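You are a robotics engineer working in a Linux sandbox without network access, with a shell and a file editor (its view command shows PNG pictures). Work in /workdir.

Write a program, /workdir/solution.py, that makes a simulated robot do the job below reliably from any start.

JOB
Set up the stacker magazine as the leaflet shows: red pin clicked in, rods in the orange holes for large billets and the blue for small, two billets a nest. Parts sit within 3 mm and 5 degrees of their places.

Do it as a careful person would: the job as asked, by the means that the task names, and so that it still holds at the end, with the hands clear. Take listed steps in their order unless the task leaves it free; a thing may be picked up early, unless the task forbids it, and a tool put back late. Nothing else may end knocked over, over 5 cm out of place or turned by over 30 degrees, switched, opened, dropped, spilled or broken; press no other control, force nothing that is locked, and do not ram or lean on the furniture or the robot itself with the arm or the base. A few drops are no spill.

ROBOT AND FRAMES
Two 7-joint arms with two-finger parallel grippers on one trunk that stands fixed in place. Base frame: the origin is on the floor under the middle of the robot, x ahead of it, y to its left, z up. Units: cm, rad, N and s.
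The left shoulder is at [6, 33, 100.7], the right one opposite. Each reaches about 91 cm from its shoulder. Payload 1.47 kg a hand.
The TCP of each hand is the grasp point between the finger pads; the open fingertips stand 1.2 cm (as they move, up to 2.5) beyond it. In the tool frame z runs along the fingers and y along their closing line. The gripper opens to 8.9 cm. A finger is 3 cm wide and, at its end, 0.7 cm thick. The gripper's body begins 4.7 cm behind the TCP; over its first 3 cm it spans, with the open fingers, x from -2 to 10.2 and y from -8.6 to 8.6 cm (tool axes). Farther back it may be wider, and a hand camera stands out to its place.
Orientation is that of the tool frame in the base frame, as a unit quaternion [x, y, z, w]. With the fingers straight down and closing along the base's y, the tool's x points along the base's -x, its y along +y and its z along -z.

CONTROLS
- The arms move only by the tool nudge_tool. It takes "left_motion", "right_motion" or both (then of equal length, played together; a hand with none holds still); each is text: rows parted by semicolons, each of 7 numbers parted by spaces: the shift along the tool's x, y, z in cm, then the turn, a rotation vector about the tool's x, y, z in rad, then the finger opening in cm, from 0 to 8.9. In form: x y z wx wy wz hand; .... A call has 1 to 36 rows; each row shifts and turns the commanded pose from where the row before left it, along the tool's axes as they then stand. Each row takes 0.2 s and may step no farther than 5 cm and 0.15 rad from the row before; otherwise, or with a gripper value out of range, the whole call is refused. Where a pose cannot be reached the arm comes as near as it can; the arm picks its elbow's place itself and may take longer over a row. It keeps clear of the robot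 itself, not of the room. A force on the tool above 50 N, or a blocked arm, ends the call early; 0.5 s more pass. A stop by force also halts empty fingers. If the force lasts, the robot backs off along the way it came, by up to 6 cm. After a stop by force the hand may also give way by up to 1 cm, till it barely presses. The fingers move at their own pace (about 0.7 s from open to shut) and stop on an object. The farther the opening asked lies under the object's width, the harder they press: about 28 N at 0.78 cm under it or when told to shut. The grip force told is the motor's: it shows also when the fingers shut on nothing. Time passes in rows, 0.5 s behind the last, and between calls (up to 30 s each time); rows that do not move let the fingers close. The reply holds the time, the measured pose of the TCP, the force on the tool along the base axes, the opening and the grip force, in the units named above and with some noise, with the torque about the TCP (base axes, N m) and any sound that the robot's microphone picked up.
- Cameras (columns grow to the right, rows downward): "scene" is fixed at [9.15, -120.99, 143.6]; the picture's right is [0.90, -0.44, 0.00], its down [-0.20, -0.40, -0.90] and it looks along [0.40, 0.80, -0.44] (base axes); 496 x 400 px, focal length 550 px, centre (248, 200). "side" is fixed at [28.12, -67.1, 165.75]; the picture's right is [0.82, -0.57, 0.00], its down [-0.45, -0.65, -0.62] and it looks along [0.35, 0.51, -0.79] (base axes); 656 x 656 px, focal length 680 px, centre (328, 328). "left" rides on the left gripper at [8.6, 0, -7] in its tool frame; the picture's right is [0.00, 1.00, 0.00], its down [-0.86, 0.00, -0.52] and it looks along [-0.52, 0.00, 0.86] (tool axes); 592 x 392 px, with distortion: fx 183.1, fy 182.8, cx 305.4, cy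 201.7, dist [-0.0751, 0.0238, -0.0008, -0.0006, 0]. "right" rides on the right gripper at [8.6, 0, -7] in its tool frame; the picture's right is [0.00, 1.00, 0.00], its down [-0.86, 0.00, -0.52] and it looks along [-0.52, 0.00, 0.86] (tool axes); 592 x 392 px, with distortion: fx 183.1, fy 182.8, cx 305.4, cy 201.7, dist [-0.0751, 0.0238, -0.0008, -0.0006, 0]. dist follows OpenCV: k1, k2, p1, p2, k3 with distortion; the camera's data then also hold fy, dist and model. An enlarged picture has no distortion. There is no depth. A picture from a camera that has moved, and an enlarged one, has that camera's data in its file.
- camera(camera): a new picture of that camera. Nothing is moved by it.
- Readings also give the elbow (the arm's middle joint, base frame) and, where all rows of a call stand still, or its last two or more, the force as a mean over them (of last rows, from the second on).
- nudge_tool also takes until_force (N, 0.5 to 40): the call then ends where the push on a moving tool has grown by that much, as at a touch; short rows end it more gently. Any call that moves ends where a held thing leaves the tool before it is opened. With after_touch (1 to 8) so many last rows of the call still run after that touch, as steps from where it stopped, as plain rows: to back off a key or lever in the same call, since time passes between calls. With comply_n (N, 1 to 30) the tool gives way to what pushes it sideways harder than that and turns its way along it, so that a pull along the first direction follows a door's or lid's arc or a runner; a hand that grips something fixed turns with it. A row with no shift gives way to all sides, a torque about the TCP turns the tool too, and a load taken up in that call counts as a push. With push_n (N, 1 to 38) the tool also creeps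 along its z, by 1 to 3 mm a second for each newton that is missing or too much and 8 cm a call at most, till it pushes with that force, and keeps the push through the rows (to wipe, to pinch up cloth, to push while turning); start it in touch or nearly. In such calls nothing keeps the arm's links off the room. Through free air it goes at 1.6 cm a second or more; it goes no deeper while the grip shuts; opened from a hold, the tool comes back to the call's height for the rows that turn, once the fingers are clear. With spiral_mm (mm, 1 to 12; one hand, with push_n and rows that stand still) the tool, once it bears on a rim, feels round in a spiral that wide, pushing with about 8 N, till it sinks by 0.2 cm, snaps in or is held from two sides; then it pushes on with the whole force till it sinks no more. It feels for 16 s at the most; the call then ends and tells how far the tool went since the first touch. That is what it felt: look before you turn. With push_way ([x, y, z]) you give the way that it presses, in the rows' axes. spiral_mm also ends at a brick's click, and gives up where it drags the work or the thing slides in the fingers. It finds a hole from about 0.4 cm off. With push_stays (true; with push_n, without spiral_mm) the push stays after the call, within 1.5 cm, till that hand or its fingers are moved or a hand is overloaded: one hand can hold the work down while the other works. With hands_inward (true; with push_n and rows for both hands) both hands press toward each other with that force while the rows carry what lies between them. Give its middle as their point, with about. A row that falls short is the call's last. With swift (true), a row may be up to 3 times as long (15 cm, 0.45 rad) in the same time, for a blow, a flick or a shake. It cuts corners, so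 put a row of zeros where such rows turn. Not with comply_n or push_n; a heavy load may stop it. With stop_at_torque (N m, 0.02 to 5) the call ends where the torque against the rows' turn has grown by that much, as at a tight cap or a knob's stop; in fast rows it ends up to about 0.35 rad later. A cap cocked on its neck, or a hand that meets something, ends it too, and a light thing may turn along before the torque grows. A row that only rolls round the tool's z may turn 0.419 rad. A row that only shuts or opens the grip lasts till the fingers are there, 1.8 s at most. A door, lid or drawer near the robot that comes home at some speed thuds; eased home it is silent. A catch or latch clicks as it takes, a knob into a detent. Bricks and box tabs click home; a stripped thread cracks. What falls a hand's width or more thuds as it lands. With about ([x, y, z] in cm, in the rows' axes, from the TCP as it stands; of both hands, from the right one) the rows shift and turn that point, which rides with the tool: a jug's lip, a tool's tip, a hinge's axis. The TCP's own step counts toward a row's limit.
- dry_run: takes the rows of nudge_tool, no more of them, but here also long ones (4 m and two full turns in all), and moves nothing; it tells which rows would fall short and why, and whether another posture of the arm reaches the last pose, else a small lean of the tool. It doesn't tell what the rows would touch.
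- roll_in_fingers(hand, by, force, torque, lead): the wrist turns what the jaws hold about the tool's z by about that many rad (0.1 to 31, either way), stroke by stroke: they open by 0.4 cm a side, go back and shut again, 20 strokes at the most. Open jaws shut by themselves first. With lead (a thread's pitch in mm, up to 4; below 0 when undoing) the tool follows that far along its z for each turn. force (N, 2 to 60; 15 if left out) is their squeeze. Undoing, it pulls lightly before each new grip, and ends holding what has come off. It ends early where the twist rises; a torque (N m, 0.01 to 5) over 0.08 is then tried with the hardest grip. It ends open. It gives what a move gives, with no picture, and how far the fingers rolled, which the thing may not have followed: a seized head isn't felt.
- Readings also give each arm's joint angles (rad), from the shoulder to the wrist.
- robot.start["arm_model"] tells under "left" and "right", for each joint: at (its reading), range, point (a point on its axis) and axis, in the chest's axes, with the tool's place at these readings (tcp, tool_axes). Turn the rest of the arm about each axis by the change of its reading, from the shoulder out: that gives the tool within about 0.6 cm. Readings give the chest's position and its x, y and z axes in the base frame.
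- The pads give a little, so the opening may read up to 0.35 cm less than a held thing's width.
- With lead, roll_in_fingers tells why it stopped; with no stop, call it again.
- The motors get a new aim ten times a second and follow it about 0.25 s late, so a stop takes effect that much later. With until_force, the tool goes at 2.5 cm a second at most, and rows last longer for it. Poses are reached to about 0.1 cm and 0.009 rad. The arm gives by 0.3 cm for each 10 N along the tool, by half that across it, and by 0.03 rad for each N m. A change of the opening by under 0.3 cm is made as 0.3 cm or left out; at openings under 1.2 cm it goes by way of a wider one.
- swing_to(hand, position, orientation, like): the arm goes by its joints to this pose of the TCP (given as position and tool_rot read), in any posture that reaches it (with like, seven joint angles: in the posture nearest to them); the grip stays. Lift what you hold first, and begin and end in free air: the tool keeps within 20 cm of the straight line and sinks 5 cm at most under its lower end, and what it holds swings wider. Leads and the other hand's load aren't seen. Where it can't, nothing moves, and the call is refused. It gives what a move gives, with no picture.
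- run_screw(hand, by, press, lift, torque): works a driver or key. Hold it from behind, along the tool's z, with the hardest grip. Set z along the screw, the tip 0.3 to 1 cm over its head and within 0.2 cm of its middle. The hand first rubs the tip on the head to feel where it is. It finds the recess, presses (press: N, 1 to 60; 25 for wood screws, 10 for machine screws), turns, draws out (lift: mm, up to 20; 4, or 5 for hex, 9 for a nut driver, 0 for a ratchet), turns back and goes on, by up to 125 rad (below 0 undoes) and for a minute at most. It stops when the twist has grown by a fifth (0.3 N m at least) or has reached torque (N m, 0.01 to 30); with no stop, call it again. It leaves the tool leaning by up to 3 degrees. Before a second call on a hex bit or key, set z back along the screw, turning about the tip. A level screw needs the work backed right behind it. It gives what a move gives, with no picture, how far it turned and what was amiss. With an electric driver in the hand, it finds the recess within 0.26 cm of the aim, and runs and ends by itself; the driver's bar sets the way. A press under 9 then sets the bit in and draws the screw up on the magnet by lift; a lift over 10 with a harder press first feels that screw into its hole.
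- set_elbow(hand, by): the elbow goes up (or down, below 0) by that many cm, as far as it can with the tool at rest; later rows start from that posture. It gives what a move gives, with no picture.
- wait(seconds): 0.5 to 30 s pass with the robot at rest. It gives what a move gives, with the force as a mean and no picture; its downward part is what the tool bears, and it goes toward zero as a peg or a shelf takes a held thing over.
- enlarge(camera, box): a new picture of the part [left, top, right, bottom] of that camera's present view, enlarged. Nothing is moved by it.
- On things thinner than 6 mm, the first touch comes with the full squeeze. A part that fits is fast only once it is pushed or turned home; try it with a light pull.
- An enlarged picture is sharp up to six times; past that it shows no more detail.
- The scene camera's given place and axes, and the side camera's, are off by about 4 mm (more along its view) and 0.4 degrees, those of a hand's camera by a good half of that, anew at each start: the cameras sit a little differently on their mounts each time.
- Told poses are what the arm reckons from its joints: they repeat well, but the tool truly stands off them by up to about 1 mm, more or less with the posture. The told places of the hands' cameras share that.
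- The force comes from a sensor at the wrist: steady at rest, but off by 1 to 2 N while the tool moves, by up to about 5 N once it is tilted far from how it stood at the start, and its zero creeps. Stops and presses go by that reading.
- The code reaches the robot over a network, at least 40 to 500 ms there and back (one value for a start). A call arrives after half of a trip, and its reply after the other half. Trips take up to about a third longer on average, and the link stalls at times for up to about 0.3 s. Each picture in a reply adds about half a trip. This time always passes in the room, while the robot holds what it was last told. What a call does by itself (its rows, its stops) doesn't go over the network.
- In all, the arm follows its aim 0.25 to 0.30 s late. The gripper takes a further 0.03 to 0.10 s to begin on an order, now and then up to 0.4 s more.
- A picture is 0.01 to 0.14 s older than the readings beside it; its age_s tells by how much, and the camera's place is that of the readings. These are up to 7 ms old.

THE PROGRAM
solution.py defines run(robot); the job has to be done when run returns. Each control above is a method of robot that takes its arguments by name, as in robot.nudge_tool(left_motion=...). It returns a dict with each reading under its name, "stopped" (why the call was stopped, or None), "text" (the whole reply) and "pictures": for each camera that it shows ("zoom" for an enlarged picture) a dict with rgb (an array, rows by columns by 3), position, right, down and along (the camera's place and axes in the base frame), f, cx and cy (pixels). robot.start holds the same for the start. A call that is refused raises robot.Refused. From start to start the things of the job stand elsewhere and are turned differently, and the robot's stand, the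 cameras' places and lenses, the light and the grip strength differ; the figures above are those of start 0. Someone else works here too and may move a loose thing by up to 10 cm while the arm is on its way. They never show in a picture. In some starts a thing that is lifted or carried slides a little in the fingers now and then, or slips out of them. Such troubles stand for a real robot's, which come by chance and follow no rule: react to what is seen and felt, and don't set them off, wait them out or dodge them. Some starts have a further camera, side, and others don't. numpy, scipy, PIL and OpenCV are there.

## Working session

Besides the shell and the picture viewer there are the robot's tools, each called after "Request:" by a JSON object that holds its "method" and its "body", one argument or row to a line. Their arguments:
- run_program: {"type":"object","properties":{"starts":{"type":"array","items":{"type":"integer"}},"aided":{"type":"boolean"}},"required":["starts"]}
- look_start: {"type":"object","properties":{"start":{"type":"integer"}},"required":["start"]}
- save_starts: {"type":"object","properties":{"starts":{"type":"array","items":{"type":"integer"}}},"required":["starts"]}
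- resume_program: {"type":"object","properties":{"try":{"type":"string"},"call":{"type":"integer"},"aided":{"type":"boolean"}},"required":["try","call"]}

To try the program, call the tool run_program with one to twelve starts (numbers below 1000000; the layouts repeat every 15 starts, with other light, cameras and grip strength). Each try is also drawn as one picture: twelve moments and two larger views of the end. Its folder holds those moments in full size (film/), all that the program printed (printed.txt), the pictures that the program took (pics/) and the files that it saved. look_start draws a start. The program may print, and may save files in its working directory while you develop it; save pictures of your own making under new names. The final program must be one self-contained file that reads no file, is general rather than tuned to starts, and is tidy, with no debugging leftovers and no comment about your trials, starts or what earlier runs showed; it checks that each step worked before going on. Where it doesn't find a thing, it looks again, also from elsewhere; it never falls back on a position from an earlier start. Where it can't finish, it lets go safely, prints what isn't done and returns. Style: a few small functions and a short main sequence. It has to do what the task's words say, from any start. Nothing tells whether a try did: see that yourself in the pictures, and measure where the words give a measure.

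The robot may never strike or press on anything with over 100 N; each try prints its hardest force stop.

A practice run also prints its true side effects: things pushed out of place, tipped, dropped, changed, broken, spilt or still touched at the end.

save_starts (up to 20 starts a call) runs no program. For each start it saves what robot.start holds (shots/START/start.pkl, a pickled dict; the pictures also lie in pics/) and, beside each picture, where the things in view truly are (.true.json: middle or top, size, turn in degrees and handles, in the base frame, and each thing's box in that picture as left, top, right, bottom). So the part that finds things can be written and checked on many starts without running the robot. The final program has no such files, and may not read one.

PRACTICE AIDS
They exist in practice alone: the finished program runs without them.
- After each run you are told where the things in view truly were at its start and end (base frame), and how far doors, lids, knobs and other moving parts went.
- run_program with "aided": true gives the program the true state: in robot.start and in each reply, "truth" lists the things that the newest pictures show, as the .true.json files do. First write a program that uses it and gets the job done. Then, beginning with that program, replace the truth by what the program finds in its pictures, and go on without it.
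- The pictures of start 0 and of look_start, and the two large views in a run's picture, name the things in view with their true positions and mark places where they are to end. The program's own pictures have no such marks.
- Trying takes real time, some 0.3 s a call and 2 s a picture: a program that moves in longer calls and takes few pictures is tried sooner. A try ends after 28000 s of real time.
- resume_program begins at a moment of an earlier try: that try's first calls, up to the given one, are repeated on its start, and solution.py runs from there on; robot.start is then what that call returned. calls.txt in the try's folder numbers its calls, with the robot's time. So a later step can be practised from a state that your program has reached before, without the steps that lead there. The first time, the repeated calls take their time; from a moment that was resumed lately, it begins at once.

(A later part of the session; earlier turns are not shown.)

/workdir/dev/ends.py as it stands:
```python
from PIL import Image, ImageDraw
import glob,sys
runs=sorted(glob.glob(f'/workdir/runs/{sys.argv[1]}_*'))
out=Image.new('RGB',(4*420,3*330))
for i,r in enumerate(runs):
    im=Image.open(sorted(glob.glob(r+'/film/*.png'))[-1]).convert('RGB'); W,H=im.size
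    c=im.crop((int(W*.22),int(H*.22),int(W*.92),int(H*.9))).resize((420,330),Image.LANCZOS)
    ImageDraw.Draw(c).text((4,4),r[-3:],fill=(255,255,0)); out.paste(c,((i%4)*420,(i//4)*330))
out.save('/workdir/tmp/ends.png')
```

Request:
{"method": "run_program", "body": {
  "starts": [448,449,450,451,452,453,454,455,456,457,458,462]
}}

```text
start 448: the program ran to its end; ended at 1048 s after 603 calls; force stops 0; side effects: none; picture: runs/051_start448/film.png
truly, at the start (base frame, cm): guide rod middle [63.1, 23.6, 78.9], turned -90.0 degrees; guide rod middle [63.1, 19.0, 78.9], turned -90.0 degrees; guide rod middle [63.1, 14.4, 78.9], turned -90.0 degrees; guide rod middle [67.7, 23.6, 78.9], turned -90.0 degrees; guide rod middle [67.7, 19.0, 78.9], turned -90.0 degrees; guide rod middle [67.7, 14.4, 78.9], turned -90.0 degrees; guide rod middle [72.3, 23.6, 78.9], turned -90.0 degrees; guide rod middle [72.3, 19.0, 78.9], turned -90.0 degrees; guide rod middle [72.3, 14.4, 78.9], turned -90.0 degrees; guide rod middle [76.9, 23.6, 78.9], turned -90.0 degrees; guide rod middle [76.9, 19.0, 78.9], turned -90.0 degrees; guide rod middle [76.9, 14.4, 78.9], turned -90.0 degrees; large billet middle [84.3, -42.8, 76.0], turned -78.0 degrees; small billet middle [56.2, -21.8, 76.0], turned 51.0 degrees; large billet middle [56.2, -40.1, 76.0], turned 173.0 degrees; large billet middle [71.7, -42.8, 76.0], turned 121.0 degrees
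truly, at the end (base frame, cm): guide rod middle [72.0, -21.7, 79.7], turned -124.0 degrees; guide rod middle [72.0, -28.4, 79.7], turned -126.0 degrees; guide rod middle [75.3, -25.0, 79.7], turned -120.0 degrees; guide rod middle [73.8, -11.7, 79.7], turned -112.0 degrees; guide rod middle [68.7, -25.0, 79.7], turned -121.0 degrees; guide rod middle [73.8, -15.3, 79.7], turned -33.0 degrees; guide rod middle [72.0, -5.3, 79.7], turned -112.0 degrees; guide rod middle [70.2, -11.8, 79.7], turned -100.0 degrees; guide rod middle [70.2, -15.3, 79.7], turned -82.0 degrees; guide rod middle [75.3, -2.0, 79.7], turned -112.0 degrees; guide rod middle [72.0, 1.3, 79.7], turned -105.0 degrees; guide rod middle [68.7, -2.0, 79.7], turned -105.0 degrees; large billet middle [72.0, -25.0, 83.2], turned -23.0 degrees; small billet middle [72.0, -13.5, 83.2], turned 32.0 degrees; large billet middle [72.0, -2.0, 79.2], turned -134.0 degrees; large billet middle [72.1, -25.1, 79.2], turned 168.0 degrees
Looking again: a large billet has been moved

start 449: the program ran to its end; ended at 1153 s after 747 calls; force stops 0; side effects: none; picture: runs/051_start449/film.png
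truly, at the start (base frame, cm): guide rod middle [63.1, 33.6, 78.9], turned -90.0 degrees; guide rod middle [63.1, 29.0, 78.9], turned -90.0 degrees; guide rod middle [63.1, 24.4, 78.9], turned -90.0 degrees; guide rod middle [67.7, 33.6, 78.9], turned -90.0 degrees; guide rod middle [67.7, 29.0, 78.9], turned -90.0 degrees; guide rod middle [67.7, 24.4, 78.9], turned -90.0 degrees; guide rod middle [72.3, 33.6, 78.9], turned -90.0 degrees; guide rod middle [72.3, 29.0, 78.9], turned -90.0 degrees; guide rod middle [72.3, 24.4, 78.9], turned -90.0 degrees; guide rod middle [76.9, 33.6, 78.9], turned -90.0 degrees; guide rod middle [76.9, 29.0, 78.9], turned -90.0 degrees; guide rod middle [76.9, 24.4, 78.9], turned -90.0 degrees; large billet middle [61.4, -28.6, 76.0], turned 88.0 degrees; small billet middle [53.0, -35.5, 76.0], turned 5.0 degrees; large billet middle [67.5, -38.2, 76.0], turned -89.0 degrees; large billet middle [71.3, -47.5, 76.0], turned 111.0 degrees
truly, at the end (base frame, cm): guide rod middle [75.3, -15.0, 79.7], turned -122.0 degrees; guide rod middle [72.0, -11.7, 79.7], turned -119.0 degrees; guide rod middle [72.0, -18.4, 79.7], turned -120.0 degrees; guide rod middle [73.8, -1.8, 79.7], turned -113.0 degrees; guide rod middle [70.2, -1.7, 79.7], turned -80.0 degrees; guide rod middle [68.7, -15.0, 79.7], turned -120.0 degrees; guide rod middle [72.0, 11.3, 79.7], turned -97.0 degrees; guide rod middle [73.8, -5.3, 79.7], turned -139.0 degrees; guide rod middle [70.2, -5.3, 79.7], turned -82.0 degrees; guide rod middle [75.3, 8.0, 79.7], turned -105.0 degrees; guide rod middle [72.0, 4.6, 79.7], turned -105.0 degrees; guide rod middle [68.7, 8.0, 79.7], turned -103.0 degrees; large billet middle [72.0, 8.0, 83.2], turned 124.0 degrees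; small billet middle [72.0, -3.4, 83.2], turned 10.0 degrees; large billet middle [72.1, -15.1, 83.2], turned -35.0 degrees; large billet middle [71.9, 7.8, 79.2], turned 166.0 degrees
Looking again: a rod was lost in lifting
Looking again: a rod did not get to its place

start 450: the program ran to its end; ended at 866 s after 516 calls; force stops 0; side effects: none; picture: runs/051_start450/film.png
truly, at the start (base frame, cm): guide rod middle [63.1, 28.6, 78.9], turned -90.0 degrees; guide rod middle [63.1, 24.0, 78.9], turned -90.0 degrees; guide rod middle [63.1, 19.4, 78.9], turned -90.0 degrees; guide rod middle [67.7, 28.6, 78.9], turned -90.0 degrees; guide rod middle [67.7, 24.0, 78.9], turned -90.0 degrees; guide rod middle [67.7, 19.4, 78.9], turned -90.0 degrees; guide rod middle [72.3, 28.6, 78.9], turned -90.0 degrees; guide rod middle [72.3, 24.0, 78.9], turned -90.0 degrees; guide rod middle [72.3, 19.4, 78.9], turned -90.0 degrees; guide rod middle [76.9, 28.6, 78.9], turned -90.0 degrees; guide rod middle [76.9, 24.0, 78.9], turned -90.0 degrees; guide rod middle [76.9, 19.4, 78.9], turned -90.0 degrees; large billet middle [67.5, -35.6, 76.0], turned -75.0 degrees; small billet middle [64.2, -55.1, 76.0], turned -129.0 degrees; large billet middle [84.5, -39.7, 76.0], turned -73.0 degrees; large billet middle [54.8, -40.1, 76.0], turned 82.0 degrees
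truly, at the end (base frame, cm): guide rod middle [73.8, -10.3, 79.7], turned -82.0 degrees; guide rod middle [75.3, -20.0, 79.7], turned -112.0 degrees; guide rod middle [72.0, -23.4, 79.7], turned -113.0 degrees; guide rod middle [73.8, -6.8, 79.7], turned -113.0 degrees; guide rod middle [72.0, -16.7, 79.7], turned -93.0 degrees; guide rod middle [68.7, -20.0, 79.7], turned -110.0 degrees; guide rod middle [72.0, -0.4, 79.7], turned -112.0 degrees; guide rod middle [70.2, -6.7, 79.7], turned -77.0 degrees; guide rod middle [70.2, -10.3, 79.7], turned -80.0 degrees; guide rod middle [75.3, 2.9, 79.7], turned -105.0 degrees; guide rod middle [72.0, 6.3, 79.7], turned -105.0 degrees; guide rod middle [68.7, 3.0, 79.7], turned -105.0 degrees; large billet middle [71.9, -20.1, 79.2], turned -33.0 degrees; small billet middle [71.9, -8.7, 79.2], turned -125.0 degrees; large billet middle [71.9, -20.1, 83.2], turned -21.0 degrees; large billet middle [71.9, 3.1, 79.2], turned 135.0 degrees

start 451: the program ran to its end; ended at 811 s after 530 calls; force stops 0; side effects: none; picture: runs/051_start451/film.png
truly, at the start (base frame, cm): guide rod middle [63.1, 28.6, 78.9], turned -90.0 degrees; guide rod middle [63.1, 24.0, 78.9], turned -90.0 degrees; guide rod middle [63.1, 19.4, 78.9], turned -90.0 degrees; guide rod middle [67.7, 28.6, 78.9], turned -90.0 degrees; guide rod middle [67.7, 24.0, 78.9], turned -90.0 degrees; guide rod middle [67.7, 19.4, 78.9], turned -90.0 degrees; guide rod middle [72.3, 28.6, 78.9], turned -90.0 degrees; guide rod middle [72.3, 24.0, 78.9], turned -90.0 degrees; guide rod middle [72.3, 19.4, 78.9], turned -90.0 degrees; guide rod middle [76.9, 28.6, 78.9], turned -90.0 degrees; guide rod middle [76.9, 24.0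, 78.9], turned -90.0 degrees; guide rod middle [76.9, 19.4, 78.9], turned -90.0 degrees; large billet middle [83.4, -45.8, 76.0], turned 48.0 degrees; small billet middle [72.1, -52.2, 76.0], turned 49.0 degrees; large billet middle [55.2, -19.1, 76.0], turned -25.0 degrees; large billet middle [69.0, -42.0, 76.0], turned -150.0 degrees
truly, at the end (base frame, cm): guide rod middle [73.8, -10.3, 79.7], turned -90.0 degrees; guide rod middle [75.3, -20.0, 79.7], turned -124.0 degrees; guide rod middle [72.0, -23.4, 79.7], turned -124.0 degrees; guide rod middle [70.2, -6.7, 79.7], turned -82.0 degrees; guide rod middle [72.0, -16.7, 79.7], turned -94.0 degrees; guide rod middle [68.7, -20.0, 79.7], turned -112.0 degrees; guide rod middle [72.0, -0.4, 79.7], turned -111.0 degrees; guide rod middle [73.8, -6.8, 79.7], turned -114.0 degrees; guide rod middle [70.2, -10.3, 79.7], turned -83.0 degrees; guide rod middle [75.4, 3.0, 79.7], turned -104.0 degrees; guide rod middle [72.0, 6.3, 79.7], turned -103.0 degrees; guide rod middle [68.7, 3.0, 79.7], turned -101.0 degrees; large billet middle [72.0, 2.9, 83.2], turned 101.0 degrees; small billet middle [71.9, -8.4, 79.2], turned 58.0 degrees; large billet middle [72.0, -20.0, 79.2], turned 13.0 degrees; large billet middle [72.1, 3.0, 79.2], turned -101.0 degrees
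Looking again: a large billet has been moved

start 452: the program ran to its end; ended at 756 s after 505 calls; force stops 0; side effects: none; picture: runs/051_start452/film.png
truly, at the start (base frame, cm): guide rod middle [63.1, 33.6, 78.9], turned -90.0 degrees; guide rod middle [63.1, 29.0, 78.9], turned -90.0 degrees; guide rod middle [63.1, 24.4, 78.9], turned -90.0 degrees; guide rod middle [67.7, 33.6, 78.9], turned -90.0 degrees; guide rod middle [67.7, 29.0, 78.9], turned -90.0 degrees; guide rod middle [67.7, 24.4, 78.9], turned -90.0 degrees; guide rod middle [72.3, 33.6, 78.9], turned -90.0 degrees; guide rod middle [72.3, 29.0, 78.9], turned -90.0 degrees; guide rod middle [72.3, 24.4, 78.9], turned -90.0 degrees; guide rod middle [76.9, 33.6, 78.9], turned -90.0 degrees; guide rod middle [76.9, 29.0, 78.9], turned -90.0 degrees; guide rod middle [76.9, 24.4, 78.9], turned -90.0 degrees; large billet middle [55.2, -16.5, 76.0], turned 19.0 degrees; small billet middle [81.3, -24.1, 76.0], turned -168.0 degrees; large billet middle [83.8, -10.9, 76.0], turned 143.0 degrees; large billet middle [69.1, -46.4, 76.0], turned -138.0 degrees
truly, at the end (base frame, cm): guide rod middle [70.2, -5.3, 79.7], turned -82.0 degrees; guide rod middle [75.3, -15.1, 79.7], turned -120.0 degrees; guide rod middle [72.0, -18.4, 79.7], turned -119.0 degrees; guide rod middle [73.8, -5.3, 79.7], turned -89.0 degrees; guide rod middle [72.0, -11.7, 79.7], turned -120.0 degrees; guide rod middle [68.7, -15.0, 79.7], turned -120.0 degrees; guide rod middle [72.0, 4.7, 79.7], turned -105.0 degrees; guide rod middle [73.8, -1.7, 79.7], turned -113.0 degrees; guide rod middle [70.2, -1.7, 79.7], turned -81.0 degrees; guide rod middle [75.3, 7.9, 79.7], turned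 -105.0 degrees; guide rod middle [72.0, 11.3, 79.7], turned -98.0 degrees; guide rod middle [68.7, 8.0, 79.7], turned -103.0 degrees; large billet middle [72.0, -15.0, 79.2], turned 17.0 degrees; small billet middle [72.0, -3.6, 83.2], turned -149.0 degrees; large billet middle [72.0, -15.0, 83.2], turned -171.0 degrees; large billet middle [71.9, 8.1, 79.2], turned -79.0 degrees

start 453: the program ran to its end; ended at 804 s after 546 calls; force stops 0; side effects: none; picture: runs/051_start453/film.png
truly, at the start (base frame, cm): guide rod middle [63.1, 28.6, 78.9], turned -90.0 degrees; guide rod middle [63.1, 24.0, 78.9], turned -90.0 degrees; guide rod middle [63.1, 19.4, 78.9], turned -90.0 degrees; guide rod middle [67.7, 28.6, 78.9], turned -90.0 degrees; guide rod middle [67.7, 24.0, 78.9], turned -90.0 degrees; guide rod middle [67.7, 19.4, 78.9], turned -90.0 degrees; guide rod middle [72.3, 28.6, 78.9], turned -90.0 degrees; guide rod middle [72.3, 24.0, 78.9], turned -90.0 degrees; guide rod middle [72.3, 19.4, 78.9], turned -90.0 degrees; guide rod middle [76.9, 28.6, 78.9], turned -90.0 degrees; guide rod middle [76.9, 24.0, 78.9], turned -90.0 degrees; guide rod middle [76.9, 19.4, 78.9], turned -90.0 degrees; large billet middle [54.8, -42.2, 76.0], turned -126.0 degrees; small billet middle [83.9, -43.2, 76.0], turned -121.0 degrees; large billet middle [55.9, -25.5, 76.0], turned 178.0 degrees; large billet middle [68.6, -56.2, 76.0], turned 156.0 degrees
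truly, at the end (base frame, cm): guide rod middle [73.8, -10.3, 79.7], turned -90.0 degrees; guide rod middle [75.3, -20.0, 79.7], turned -120.0 degrees; guide rod middle [72.0, -23.4, 79.7], turned -124.0 degrees; guide rod middle [70.2, -6.8, 79.7], turned -82.0 degrees; guide rod middle [72.0, -16.7, 79.7], turned -100.0 degrees; guide rod middle [68.7, -20.0, 79.7], turned -112.0 degrees; guide rod middle [72.0, -0.4, 79.7], turned -112.0 degrees; guide rod middle [73.8, -6.8, 79.7], turned -111.0 degrees; guide rod middle [70.2, -10.3, 79.7], turned -90.0 degrees; guide rod middle [75.3, 2.9, 79.7], turned -105.0 degrees; guide rod middle [72.0, 6.3, 79.7], turned -105.0 degrees; guide rod middle [68.7, 3.0, 79.7], turned -105.0 degrees; large billet middle [72.0, -20.0, 83.2], turned -75.0 degrees; small billet middle [72.0, -8.5, 83.2], turned -114.0 degrees; large billet middle [71.9, -20.0, 79.2], turned -146.0 degrees; large billet middle [71.9, 2.9, 83.2], turned -137.0 degrees
Looking again: a rod was lost in lifting

start 454: the program ran to its end; ended at 789 s after 515 calls; force stops 0; side effects: none; picture: runs/051_start454/film.png
truly, at the start (base frame, cm): guide rod middle [63.1, 28.6, 78.9], turned -90.0 degrees; guide rod middle [63.1, 24.0, 78.9], turned -90.0 degrees; guide rod middle [63.1, 19.4, 78.9], turned -90.0 degrees; guide rod middle [67.7, 28.6, 78.9], turned -90.0 degrees; guide rod middle [67.7, 24.0, 78.9], turned -90.0 degrees; guide rod middle [67.7, 19.4, 78.9], turned -90.0 degrees; guide rod middle [72.3, 28.6, 78.9], turned -90.0 degrees; guide rod middle [72.3, 24.0, 78.9], turned -90.0 degrees; guide rod middle [72.3, 19.4, 78.9], turned -90.0 degrees; guide rod middle [76.9, 28.6, 78.9], turned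 -90.0 degrees; guide rod middle [76.9, 24.0, 78.9], turned -90.0 degrees; guide rod middle [76.9, 19.4, 78.9], turned -90.0 degrees; large billet middle [66.4, -34.3, 76.0], turned 16.0 degrees; small billet middle [78.3, -42.3, 76.0], turned -99.0 degrees; large billet middle [55.7, -25.0, 76.0], turned -178.0 degrees; large billet middle [60.0, -42.1, 76.0], turned 174.0 degrees
truly, at the end (base frame, cm): guide rod middle [73.8, -10.3, 79.7], turned -90.0 degrees; guide rod middle [75.3, -20.0, 79.7], turned -112.0 degrees; guide rod middle [72.0, -23.3, 79.7], turned -115.0 degrees; guide rod middle [70.2, -6.7, 79.7], turned -82.0 degrees; guide rod middle [72.0, -16.7, 79.7], turned -90.0 degrees; guide rod middle [68.7, -20.0, 79.7], turned -105.0 degrees; guide rod middle [72.0, -0.4, 79.7], turned -111.0 degrees; guide rod middle [73.8, -6.7, 79.7], turned -112.0 degrees; guide rod middle [70.2, -10.3, 79.7], turned -84.0 degrees; guide rod middle [75.3, 3.0, 79.7], turned -105.0 degrees; guide rod middle [72.0, 6.3, 79.7], turned -105.0 degrees; guide rod middle [68.7, 3.0, 79.7], turned -105.0 degrees; large billet middle [72.1, 2.8, 79.2], turned 77.0 degrees; small billet middle [72.0, -8.6, 79.2], turned -93.0 degrees; large billet middle [72.0, -20.1, 79.2], turned -149.0 degrees; large billet middle [72.0, 3.0, 83.2], turned -134.0 degrees
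Looking again: a large billet has been moved

start 455: the program ran to its end; ended at 857 s after 535 calls; force stops 0; side effects: none; picture: runs/051_start455/film.png
truly, at the start (base frame, cm): guide rod middle [63.1, 33.6, 78.9], turned -90.0 degrees; guide rod middle [63.1, 29.0, 78.9], turned -90.0 degrees; guide rod middle [63.1, 24.4, 78.9], turned -90.0 degrees; guide rod middle [67.7, 33.6, 78.9], turned -90.0 degrees; guide rod middle [67.7, 29.0, 78.9], turned -90.0 degrees; guide rod middle [67.7, 24.4, 78.9], turned -90.0 degrees; guide rod middle [72.3, 33.6, 78.9], turned -90.0 degrees; guide rod middle [72.3, 29.0, 78.9], turned -90.0 degrees; guide rod middle [72.3, 24.4, 78.9], turned -90.0 degrees; guide rod middle [76.9, 33.6, 78.9], turned -90.0 degrees; guide rod middle [76.9, 29.0, 78.9], turned -90.0 degrees; guide rod middle [76.9, 24.4, 78.9], turned -90.0 degrees; large billet middle [69.2, -43.9, 76.0], turned -52.0 degrees; small billet middle [58.2, -37.0, 76.0], turned -14.0 degrees; large billet middle [58.7, -18.6, 76.0], turned -57.0 degrees; large billet middle [84.1, -29.2, 76.0], turned -123.0 degrees
truly, at the end (base frame, cm): guide rod middle [70.2, -1.8, 79.7], turned -83.0 degrees; guide rod middle [75.3, -15.1, 79.7], turned -121.0 degrees; guide rod middle [72.0, -18.4, 79.7], turned -119.0 degrees; guide rod middle [73.8, -1.8, 79.7], turned -113.0 degrees; guide rod middle [72.0, -11.7, 79.7], turned -120.0 degrees; guide rod middle [68.7, -15.0, 79.7], turned -120.0 degrees; guide rod middle [72.0, 11.3, 79.7], turned -101.0 degrees; guide rod middle [73.8, -5.3, 79.7], turned -90.0 degrees; guide rod middle [70.2, -5.3, 79.7], turned -82.0 degrees; guide rod middle [75.3, 7.9, 79.7], turned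 -105.0 degrees; guide rod middle [72.0, 4.6, 79.7], turned -101.0 degrees; guide rod middle [68.7, 8.0, 79.7], turned -101.0 degrees; large billet middle [71.9, -15.1, 79.2], turned 4.0 degrees; small billet middle [72.0, -3.6, 83.2], turned -12.0 degrees; large billet middle [72.2, 7.9, 79.2], turned -34.0 degrees; large billet middle [72.0, 7.9, 83.2], turned -78.0 degrees
Looking again: a large billet has been moved

start 456: the program ran to its end; ended at 943 s after 532 calls; force stops 0; side effects: none; picture: runs/051_start456/film.png
truly, at the start (base frame, cm): guide rod middle [63.1, 33.6, 78.9], turned -90.0 degrees; guide rod middle [63.1, 29.0, 78.9], turned -90.0 degrees; guide rod middle [63.1, 24.4, 78.9], turned -90.0 degrees; guide rod middle [67.7, 33.6, 78.9], turned -90.0 degrees; guide rod middle [67.7, 29.0, 78.9], turned -90.0 degrees; guide rod middle [67.7, 24.4, 78.9], turned -90.0 degrees; guide rod middle [72.3, 33.6, 78.9], turned -90.0 degrees; guide rod middle [72.3, 29.0, 78.9], turned -90.0 degrees; guide rod middle [72.3, 24.4, 78.9], turned -90.0 degrees; guide rod middle [76.9, 33.6, 78.9], turned -90.0 degrees; guide rod middle [76.9, 29.0, 78.9], turned -90.0 degrees; guide rod middle [76.9, 24.4, 78.9], turned -90.0 degrees; large billet middle [58.0, -39.0, 76.0], turned -158.0 degrees; small billet middle [70.0, -52.6, 76.0], turned 138.0 degrees; large billet middle [77.0, -39.4, 76.0], turned 51.0 degrees; large billet middle [58.1, -54.2, 76.0], turned 42.0 degrees
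truly, at the end (base frame, cm): guide rod middle [75.3, -15.0, 79.7], turned -121.0 degrees; guide rod middle [72.0, -11.7, 79.7], turned -121.0 degrees; guide rod middle [72.0, -18.4, 79.7], turned -124.0 degrees; guide rod middle [73.8, -5.3, 79.7], turned -85.0 degrees; guide rod middle [70.2, -5.3, 79.7], turned -80.0 degrees; guide rod middle [68.7, -15.0, 79.7], turned -120.0 degrees; guide rod middle [72.0, 4.6, 79.7], turned -106.0 degrees; guide rod middle [73.8, -1.8, 79.7], turned -112.0 degrees; guide rod middle [70.2, -1.7, 79.7], turned -83.0 degrees; guide rod middle [75.3, 7.9, 79.7], turned -105.0 degrees; guide rod middle [72.0, 11.3, 79.7], turned -97.0 degrees; guide rod middle [68.7, 8.0, 79.7], turned -104.0 degrees; large billet middle [72.1, -15.0, 79.2], turned -101.0 degrees; small billet middle [71.9, -3.6, 79.2], turned 137.0 degrees; large billet middle [71.9, 8.0, 83.2], turned 102.0 degrees; large billet middle [71.9, 7.8, 79.2], turned 109.0 degrees

start 457: the program ran to its end; ended at 1043 s after 626 calls; force stops 0; side effects: none; picture: runs/051_start457/film.png
truly, at the start (base frame, cm): guide rod middle [63.1, 48.6, 78.9], turned -90.0 degrees; guide rod middle [63.1, 44.0, 78.9], turned -90.0 degrees; guide rod middle [63.1, 39.4, 78.9], turned -90.0 degrees; guide rod middle [67.7, 48.6, 78.9], turned -90.0 degrees; guide rod middle [67.7, 44.0, 78.9], turned -90.0 degrees; guide rod middle [67.7, 39.4, 78.9], turned -90.0 degrees; guide rod middle [72.3, 48.6, 78.9], turned -90.0 degrees; guide rod middle [72.3, 44.0, 78.9], turned -90.0 degrees; guide rod middle [72.3, 39.4, 78.9], turned -90.0 degrees; guide rod middle [76.9, 48.6, 78.9], turned -90.0 degrees; guide rod middle [76.9, 44.0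, 78.9], turned -90.0 degrees; guide rod middle [76.9, 39.4, 78.9], turned -90.0 degrees; large billet middle [79.2, -39.2, 76.0], turned 87.0 degrees; small billet middle [63.2, -22.8, 76.0], turned 29.0 degrees; large billet middle [68.0, -14.0, 76.0], turned -47.0 degrees; large billet middle [54.9, 12.4, 76.0], turned -15.0 degrees
truly, at the end (base frame, cm): guide rod middle [75.3, 0.0, 79.7], turned -105.0 degrees; guide rod middle [72.0, -3.4, 79.7], turned -113.0 degrees; guide rod middle [68.7, 0.0, 79.7], turned -128.0 degrees; guide rod middle [73.8, 13.2, 79.7], turned -97.0 degrees; guide rod middle [70.2, 13.2, 79.7], turned -82.0 degrees; guide rod middle [72.0, 3.3, 79.7], turned -121.0 degrees; guide rod middle [72.0, 26.3, 79.7], turned -98.0 degrees; guide rod middle [73.8, 9.7, 79.7], turned -80.0 degrees; guide rod middle [70.2, 9.7, 79.7], turned -101.0 degrees; guide rod middle [75.3, 22.9, 79.7], turned -88.0 degrees; guide rod middle [72.0, 19.6, 79.7], turned -93.0 degrees; guide rod middle [68.7, 23.0, 79.7], turned -168.0 degrees; large billet middle [72.0, -0.1, 83.2], turned 140.0 degrees; small billet middle [72.0, 11.3, 79.2], turned 79.0 degrees; large billet middle [72.0, 23.1, 83.2], turned -51.0 degrees; large billet middle [71.8, 22.9, 79.2], turned -33.0 degrees
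Looking again: a rod was lost in lifting
Looking again: a rod was lost in lifting
Looking again: a large billet has been moved

start 458: the program ran to its end; ended at 903 s after 543 calls; force stops 0; side effects: none; picture: runs/051_start458/film.png
truly, at the start (base frame, cm): guide rod middle [63.1, 18.6, 78.9], turned -90.0 degrees; guide rod middle [63.1, 14.0, 78.9], turned -90.0 degrees; guide rod middle [63.1, 9.4, 78.9], turned -90.0 degrees; guide rod middle [67.7, 18.6, 78.9], turned -90.0 degrees; guide rod middle [67.7, 14.0, 78.9], turned -90.0 degrees; guide rod middle [67.7, 9.4, 78.9], turned -90.0 degrees; guide rod middle [72.3, 18.6, 78.9], turned -90.0 degrees; guide rod middle [72.3, 14.0, 78.9], turned -90.0 degrees; guide rod middle [72.3, 9.4, 78.9], turned -90.0 degrees; guide rod middle [76.9, 18.6, 78.9], turned -90.0 degrees; guide rod middle [76.9, 14.0, 78.9], turned -90.0 degrees; guide rod middle [76.9, 9.4, 78.9], turned -90.0 degrees; large billet middle [75.1, -53.4, 76.0], turned 14.0 degrees; small billet middle [65.8, -61.5, 76.0], turned -157.0 degrees; large billet middle [91.2, -44.9, 76.0], turned -176.0 degrees; large billet middle [61.2, -49.5, 76.0], turned 27.0 degrees
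truly, at the end (base frame, cm): guide rod middle [72.0, -33.4, 79.7], turned -121.0 degrees; guide rod middle [72.0, -26.7, 79.7], turned -122.0 degrees; guide rod middle [75.3, -30.0, 79.7], turned -135.0 degrees; guide rod middle [68.7, -30.0, 79.7], turned -124.0 degrees; guide rod middle [70.2, -20.3, 79.7], turned -105.0 degrees; guide rod middle [73.8, -20.3, 79.7], turned -30.0 degrees; guide rod middle [72.0, -10.4, 79.7], turned -112.0 degrees; guide rod middle [70.2, -16.7, 79.7], turned -105.0 degrees; guide rod middle [73.8, -16.7, 79.7], turned -90.0 degrees; guide rod middle [75.3, -7.0, 79.7], turned -113.0 degrees; guide rod middle [72.0, -3.7, 79.7], turned -115.0 degrees; guide rod middle [68.7, -7.0, 79.7], turned -113.0 degrees; large billet middle [72.0, -7.0, 83.2], turned 77.0 degrees; small billet middle [72.0, -18.5, 83.2], turned -135.0 degrees; large billet middle [72.0, -30.1, 83.2], turned -129.0 degrees; large billet middle [71.9, -30.0, 79.2], turned 85.0 degrees
Looking again: a large billet has been moved

start 462: the program ran to its end; ended at 832 s after 483 calls; force stops 0; side effects: none; picture: runs/051_start462/film.png
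truly, at the start (base frame, cm): guide rod middle [63.1, 38.6, 78.9], turned -90.0 degrees; guide rod middle [63.1, 34.0, 78.9], turned -90.0 degrees; guide rod middle [63.1, 29.4, 78.9], turned -90.0 degrees; guide rod middle [67.7, 38.6, 78.9], turned -90.0 degrees; guide rod middle [67.7, 34.0, 78.9], turned -90.0 degrees; guide rod middle [67.7, 29.4, 78.9], turned -90.0 degrees; guide rod middle [72.3, 38.6, 78.9], turned -90.0 degrees; guide rod middle [72.3, 34.0, 78.9], turned -90.0 degrees; guide rod middle [72.3, 29.4, 78.9], turned -90.0 degrees; guide rod middle [76.9, 38.6, 78.9], turned -90.0 degrees; guide rod middle [76.9, 34.0, 78.9], turned -90.0 degrees; guide rod middle [76.9, 29.4, 78.9], turned -90.0 degrees; large billet middle [74.4, -36.5, 76.0], turned -109.0 degrees; small billet middle [88.6, -27.0, 76.0], turned -49.0 degrees; large billet middle [86.2, -3.5, 76.0], turned 138.0 degrees; large billet middle [49.5, -30.3, 76.0], turned 94.0 degrees
truly, at the end (base frame, cm): guide rod middle [70.2, 3.3, 79.7], turned -83.0 degrees; guide rod middle [75.3, -10.0, 79.7], turned -112.0 degrees; guide rod middle [68.7, -10.0, 79.7], turned -119.0 degrees; guide rod middle [73.8, 3.3, 79.7], turned -104.0 degrees; guide rod middle [72.0, -6.7, 79.7], turned -112.0 degrees; guide rod middle [72.0, -13.3, 79.7], turned -127.0 degrees; guide rod middle [72.0, 9.7, 79.7], turned -102.0 degrees; guide rod middle [73.8, -0.3, 79.7], turned -84.0 degrees; guide rod middle [70.2, -0.3, 79.7], turned -90.0 degrees; guide rod middle [75.3, 13.0, 79.7], turned -98.0 degrees; guide rod middle [72.0, 16.3, 79.7], turned -99.0 degrees; guide rod middle [68.7, 13.0, 79.7], turned -103.0 degrees; large billet middle [72.0, 13.0, 83.2], turned -63.0 degrees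; small billet middle [72.0, 1.6, 83.2], turned -59.0 degrees; large billet middle [72.0, -10.0, 83.2], turned 168.0 degrees; large billet middle [71.9, -9.9, 79.2], turned 101.0 degrees
```

```bash
cd /workdir && cmp solution.py tmp/solution_v12_final.py && echo same && python dev/ends.py 051 && ls -la tmp/ends.png
```

```text
same
-rw-r--r-- 1 agent agent 1903938 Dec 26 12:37 tmp/ends.png
```

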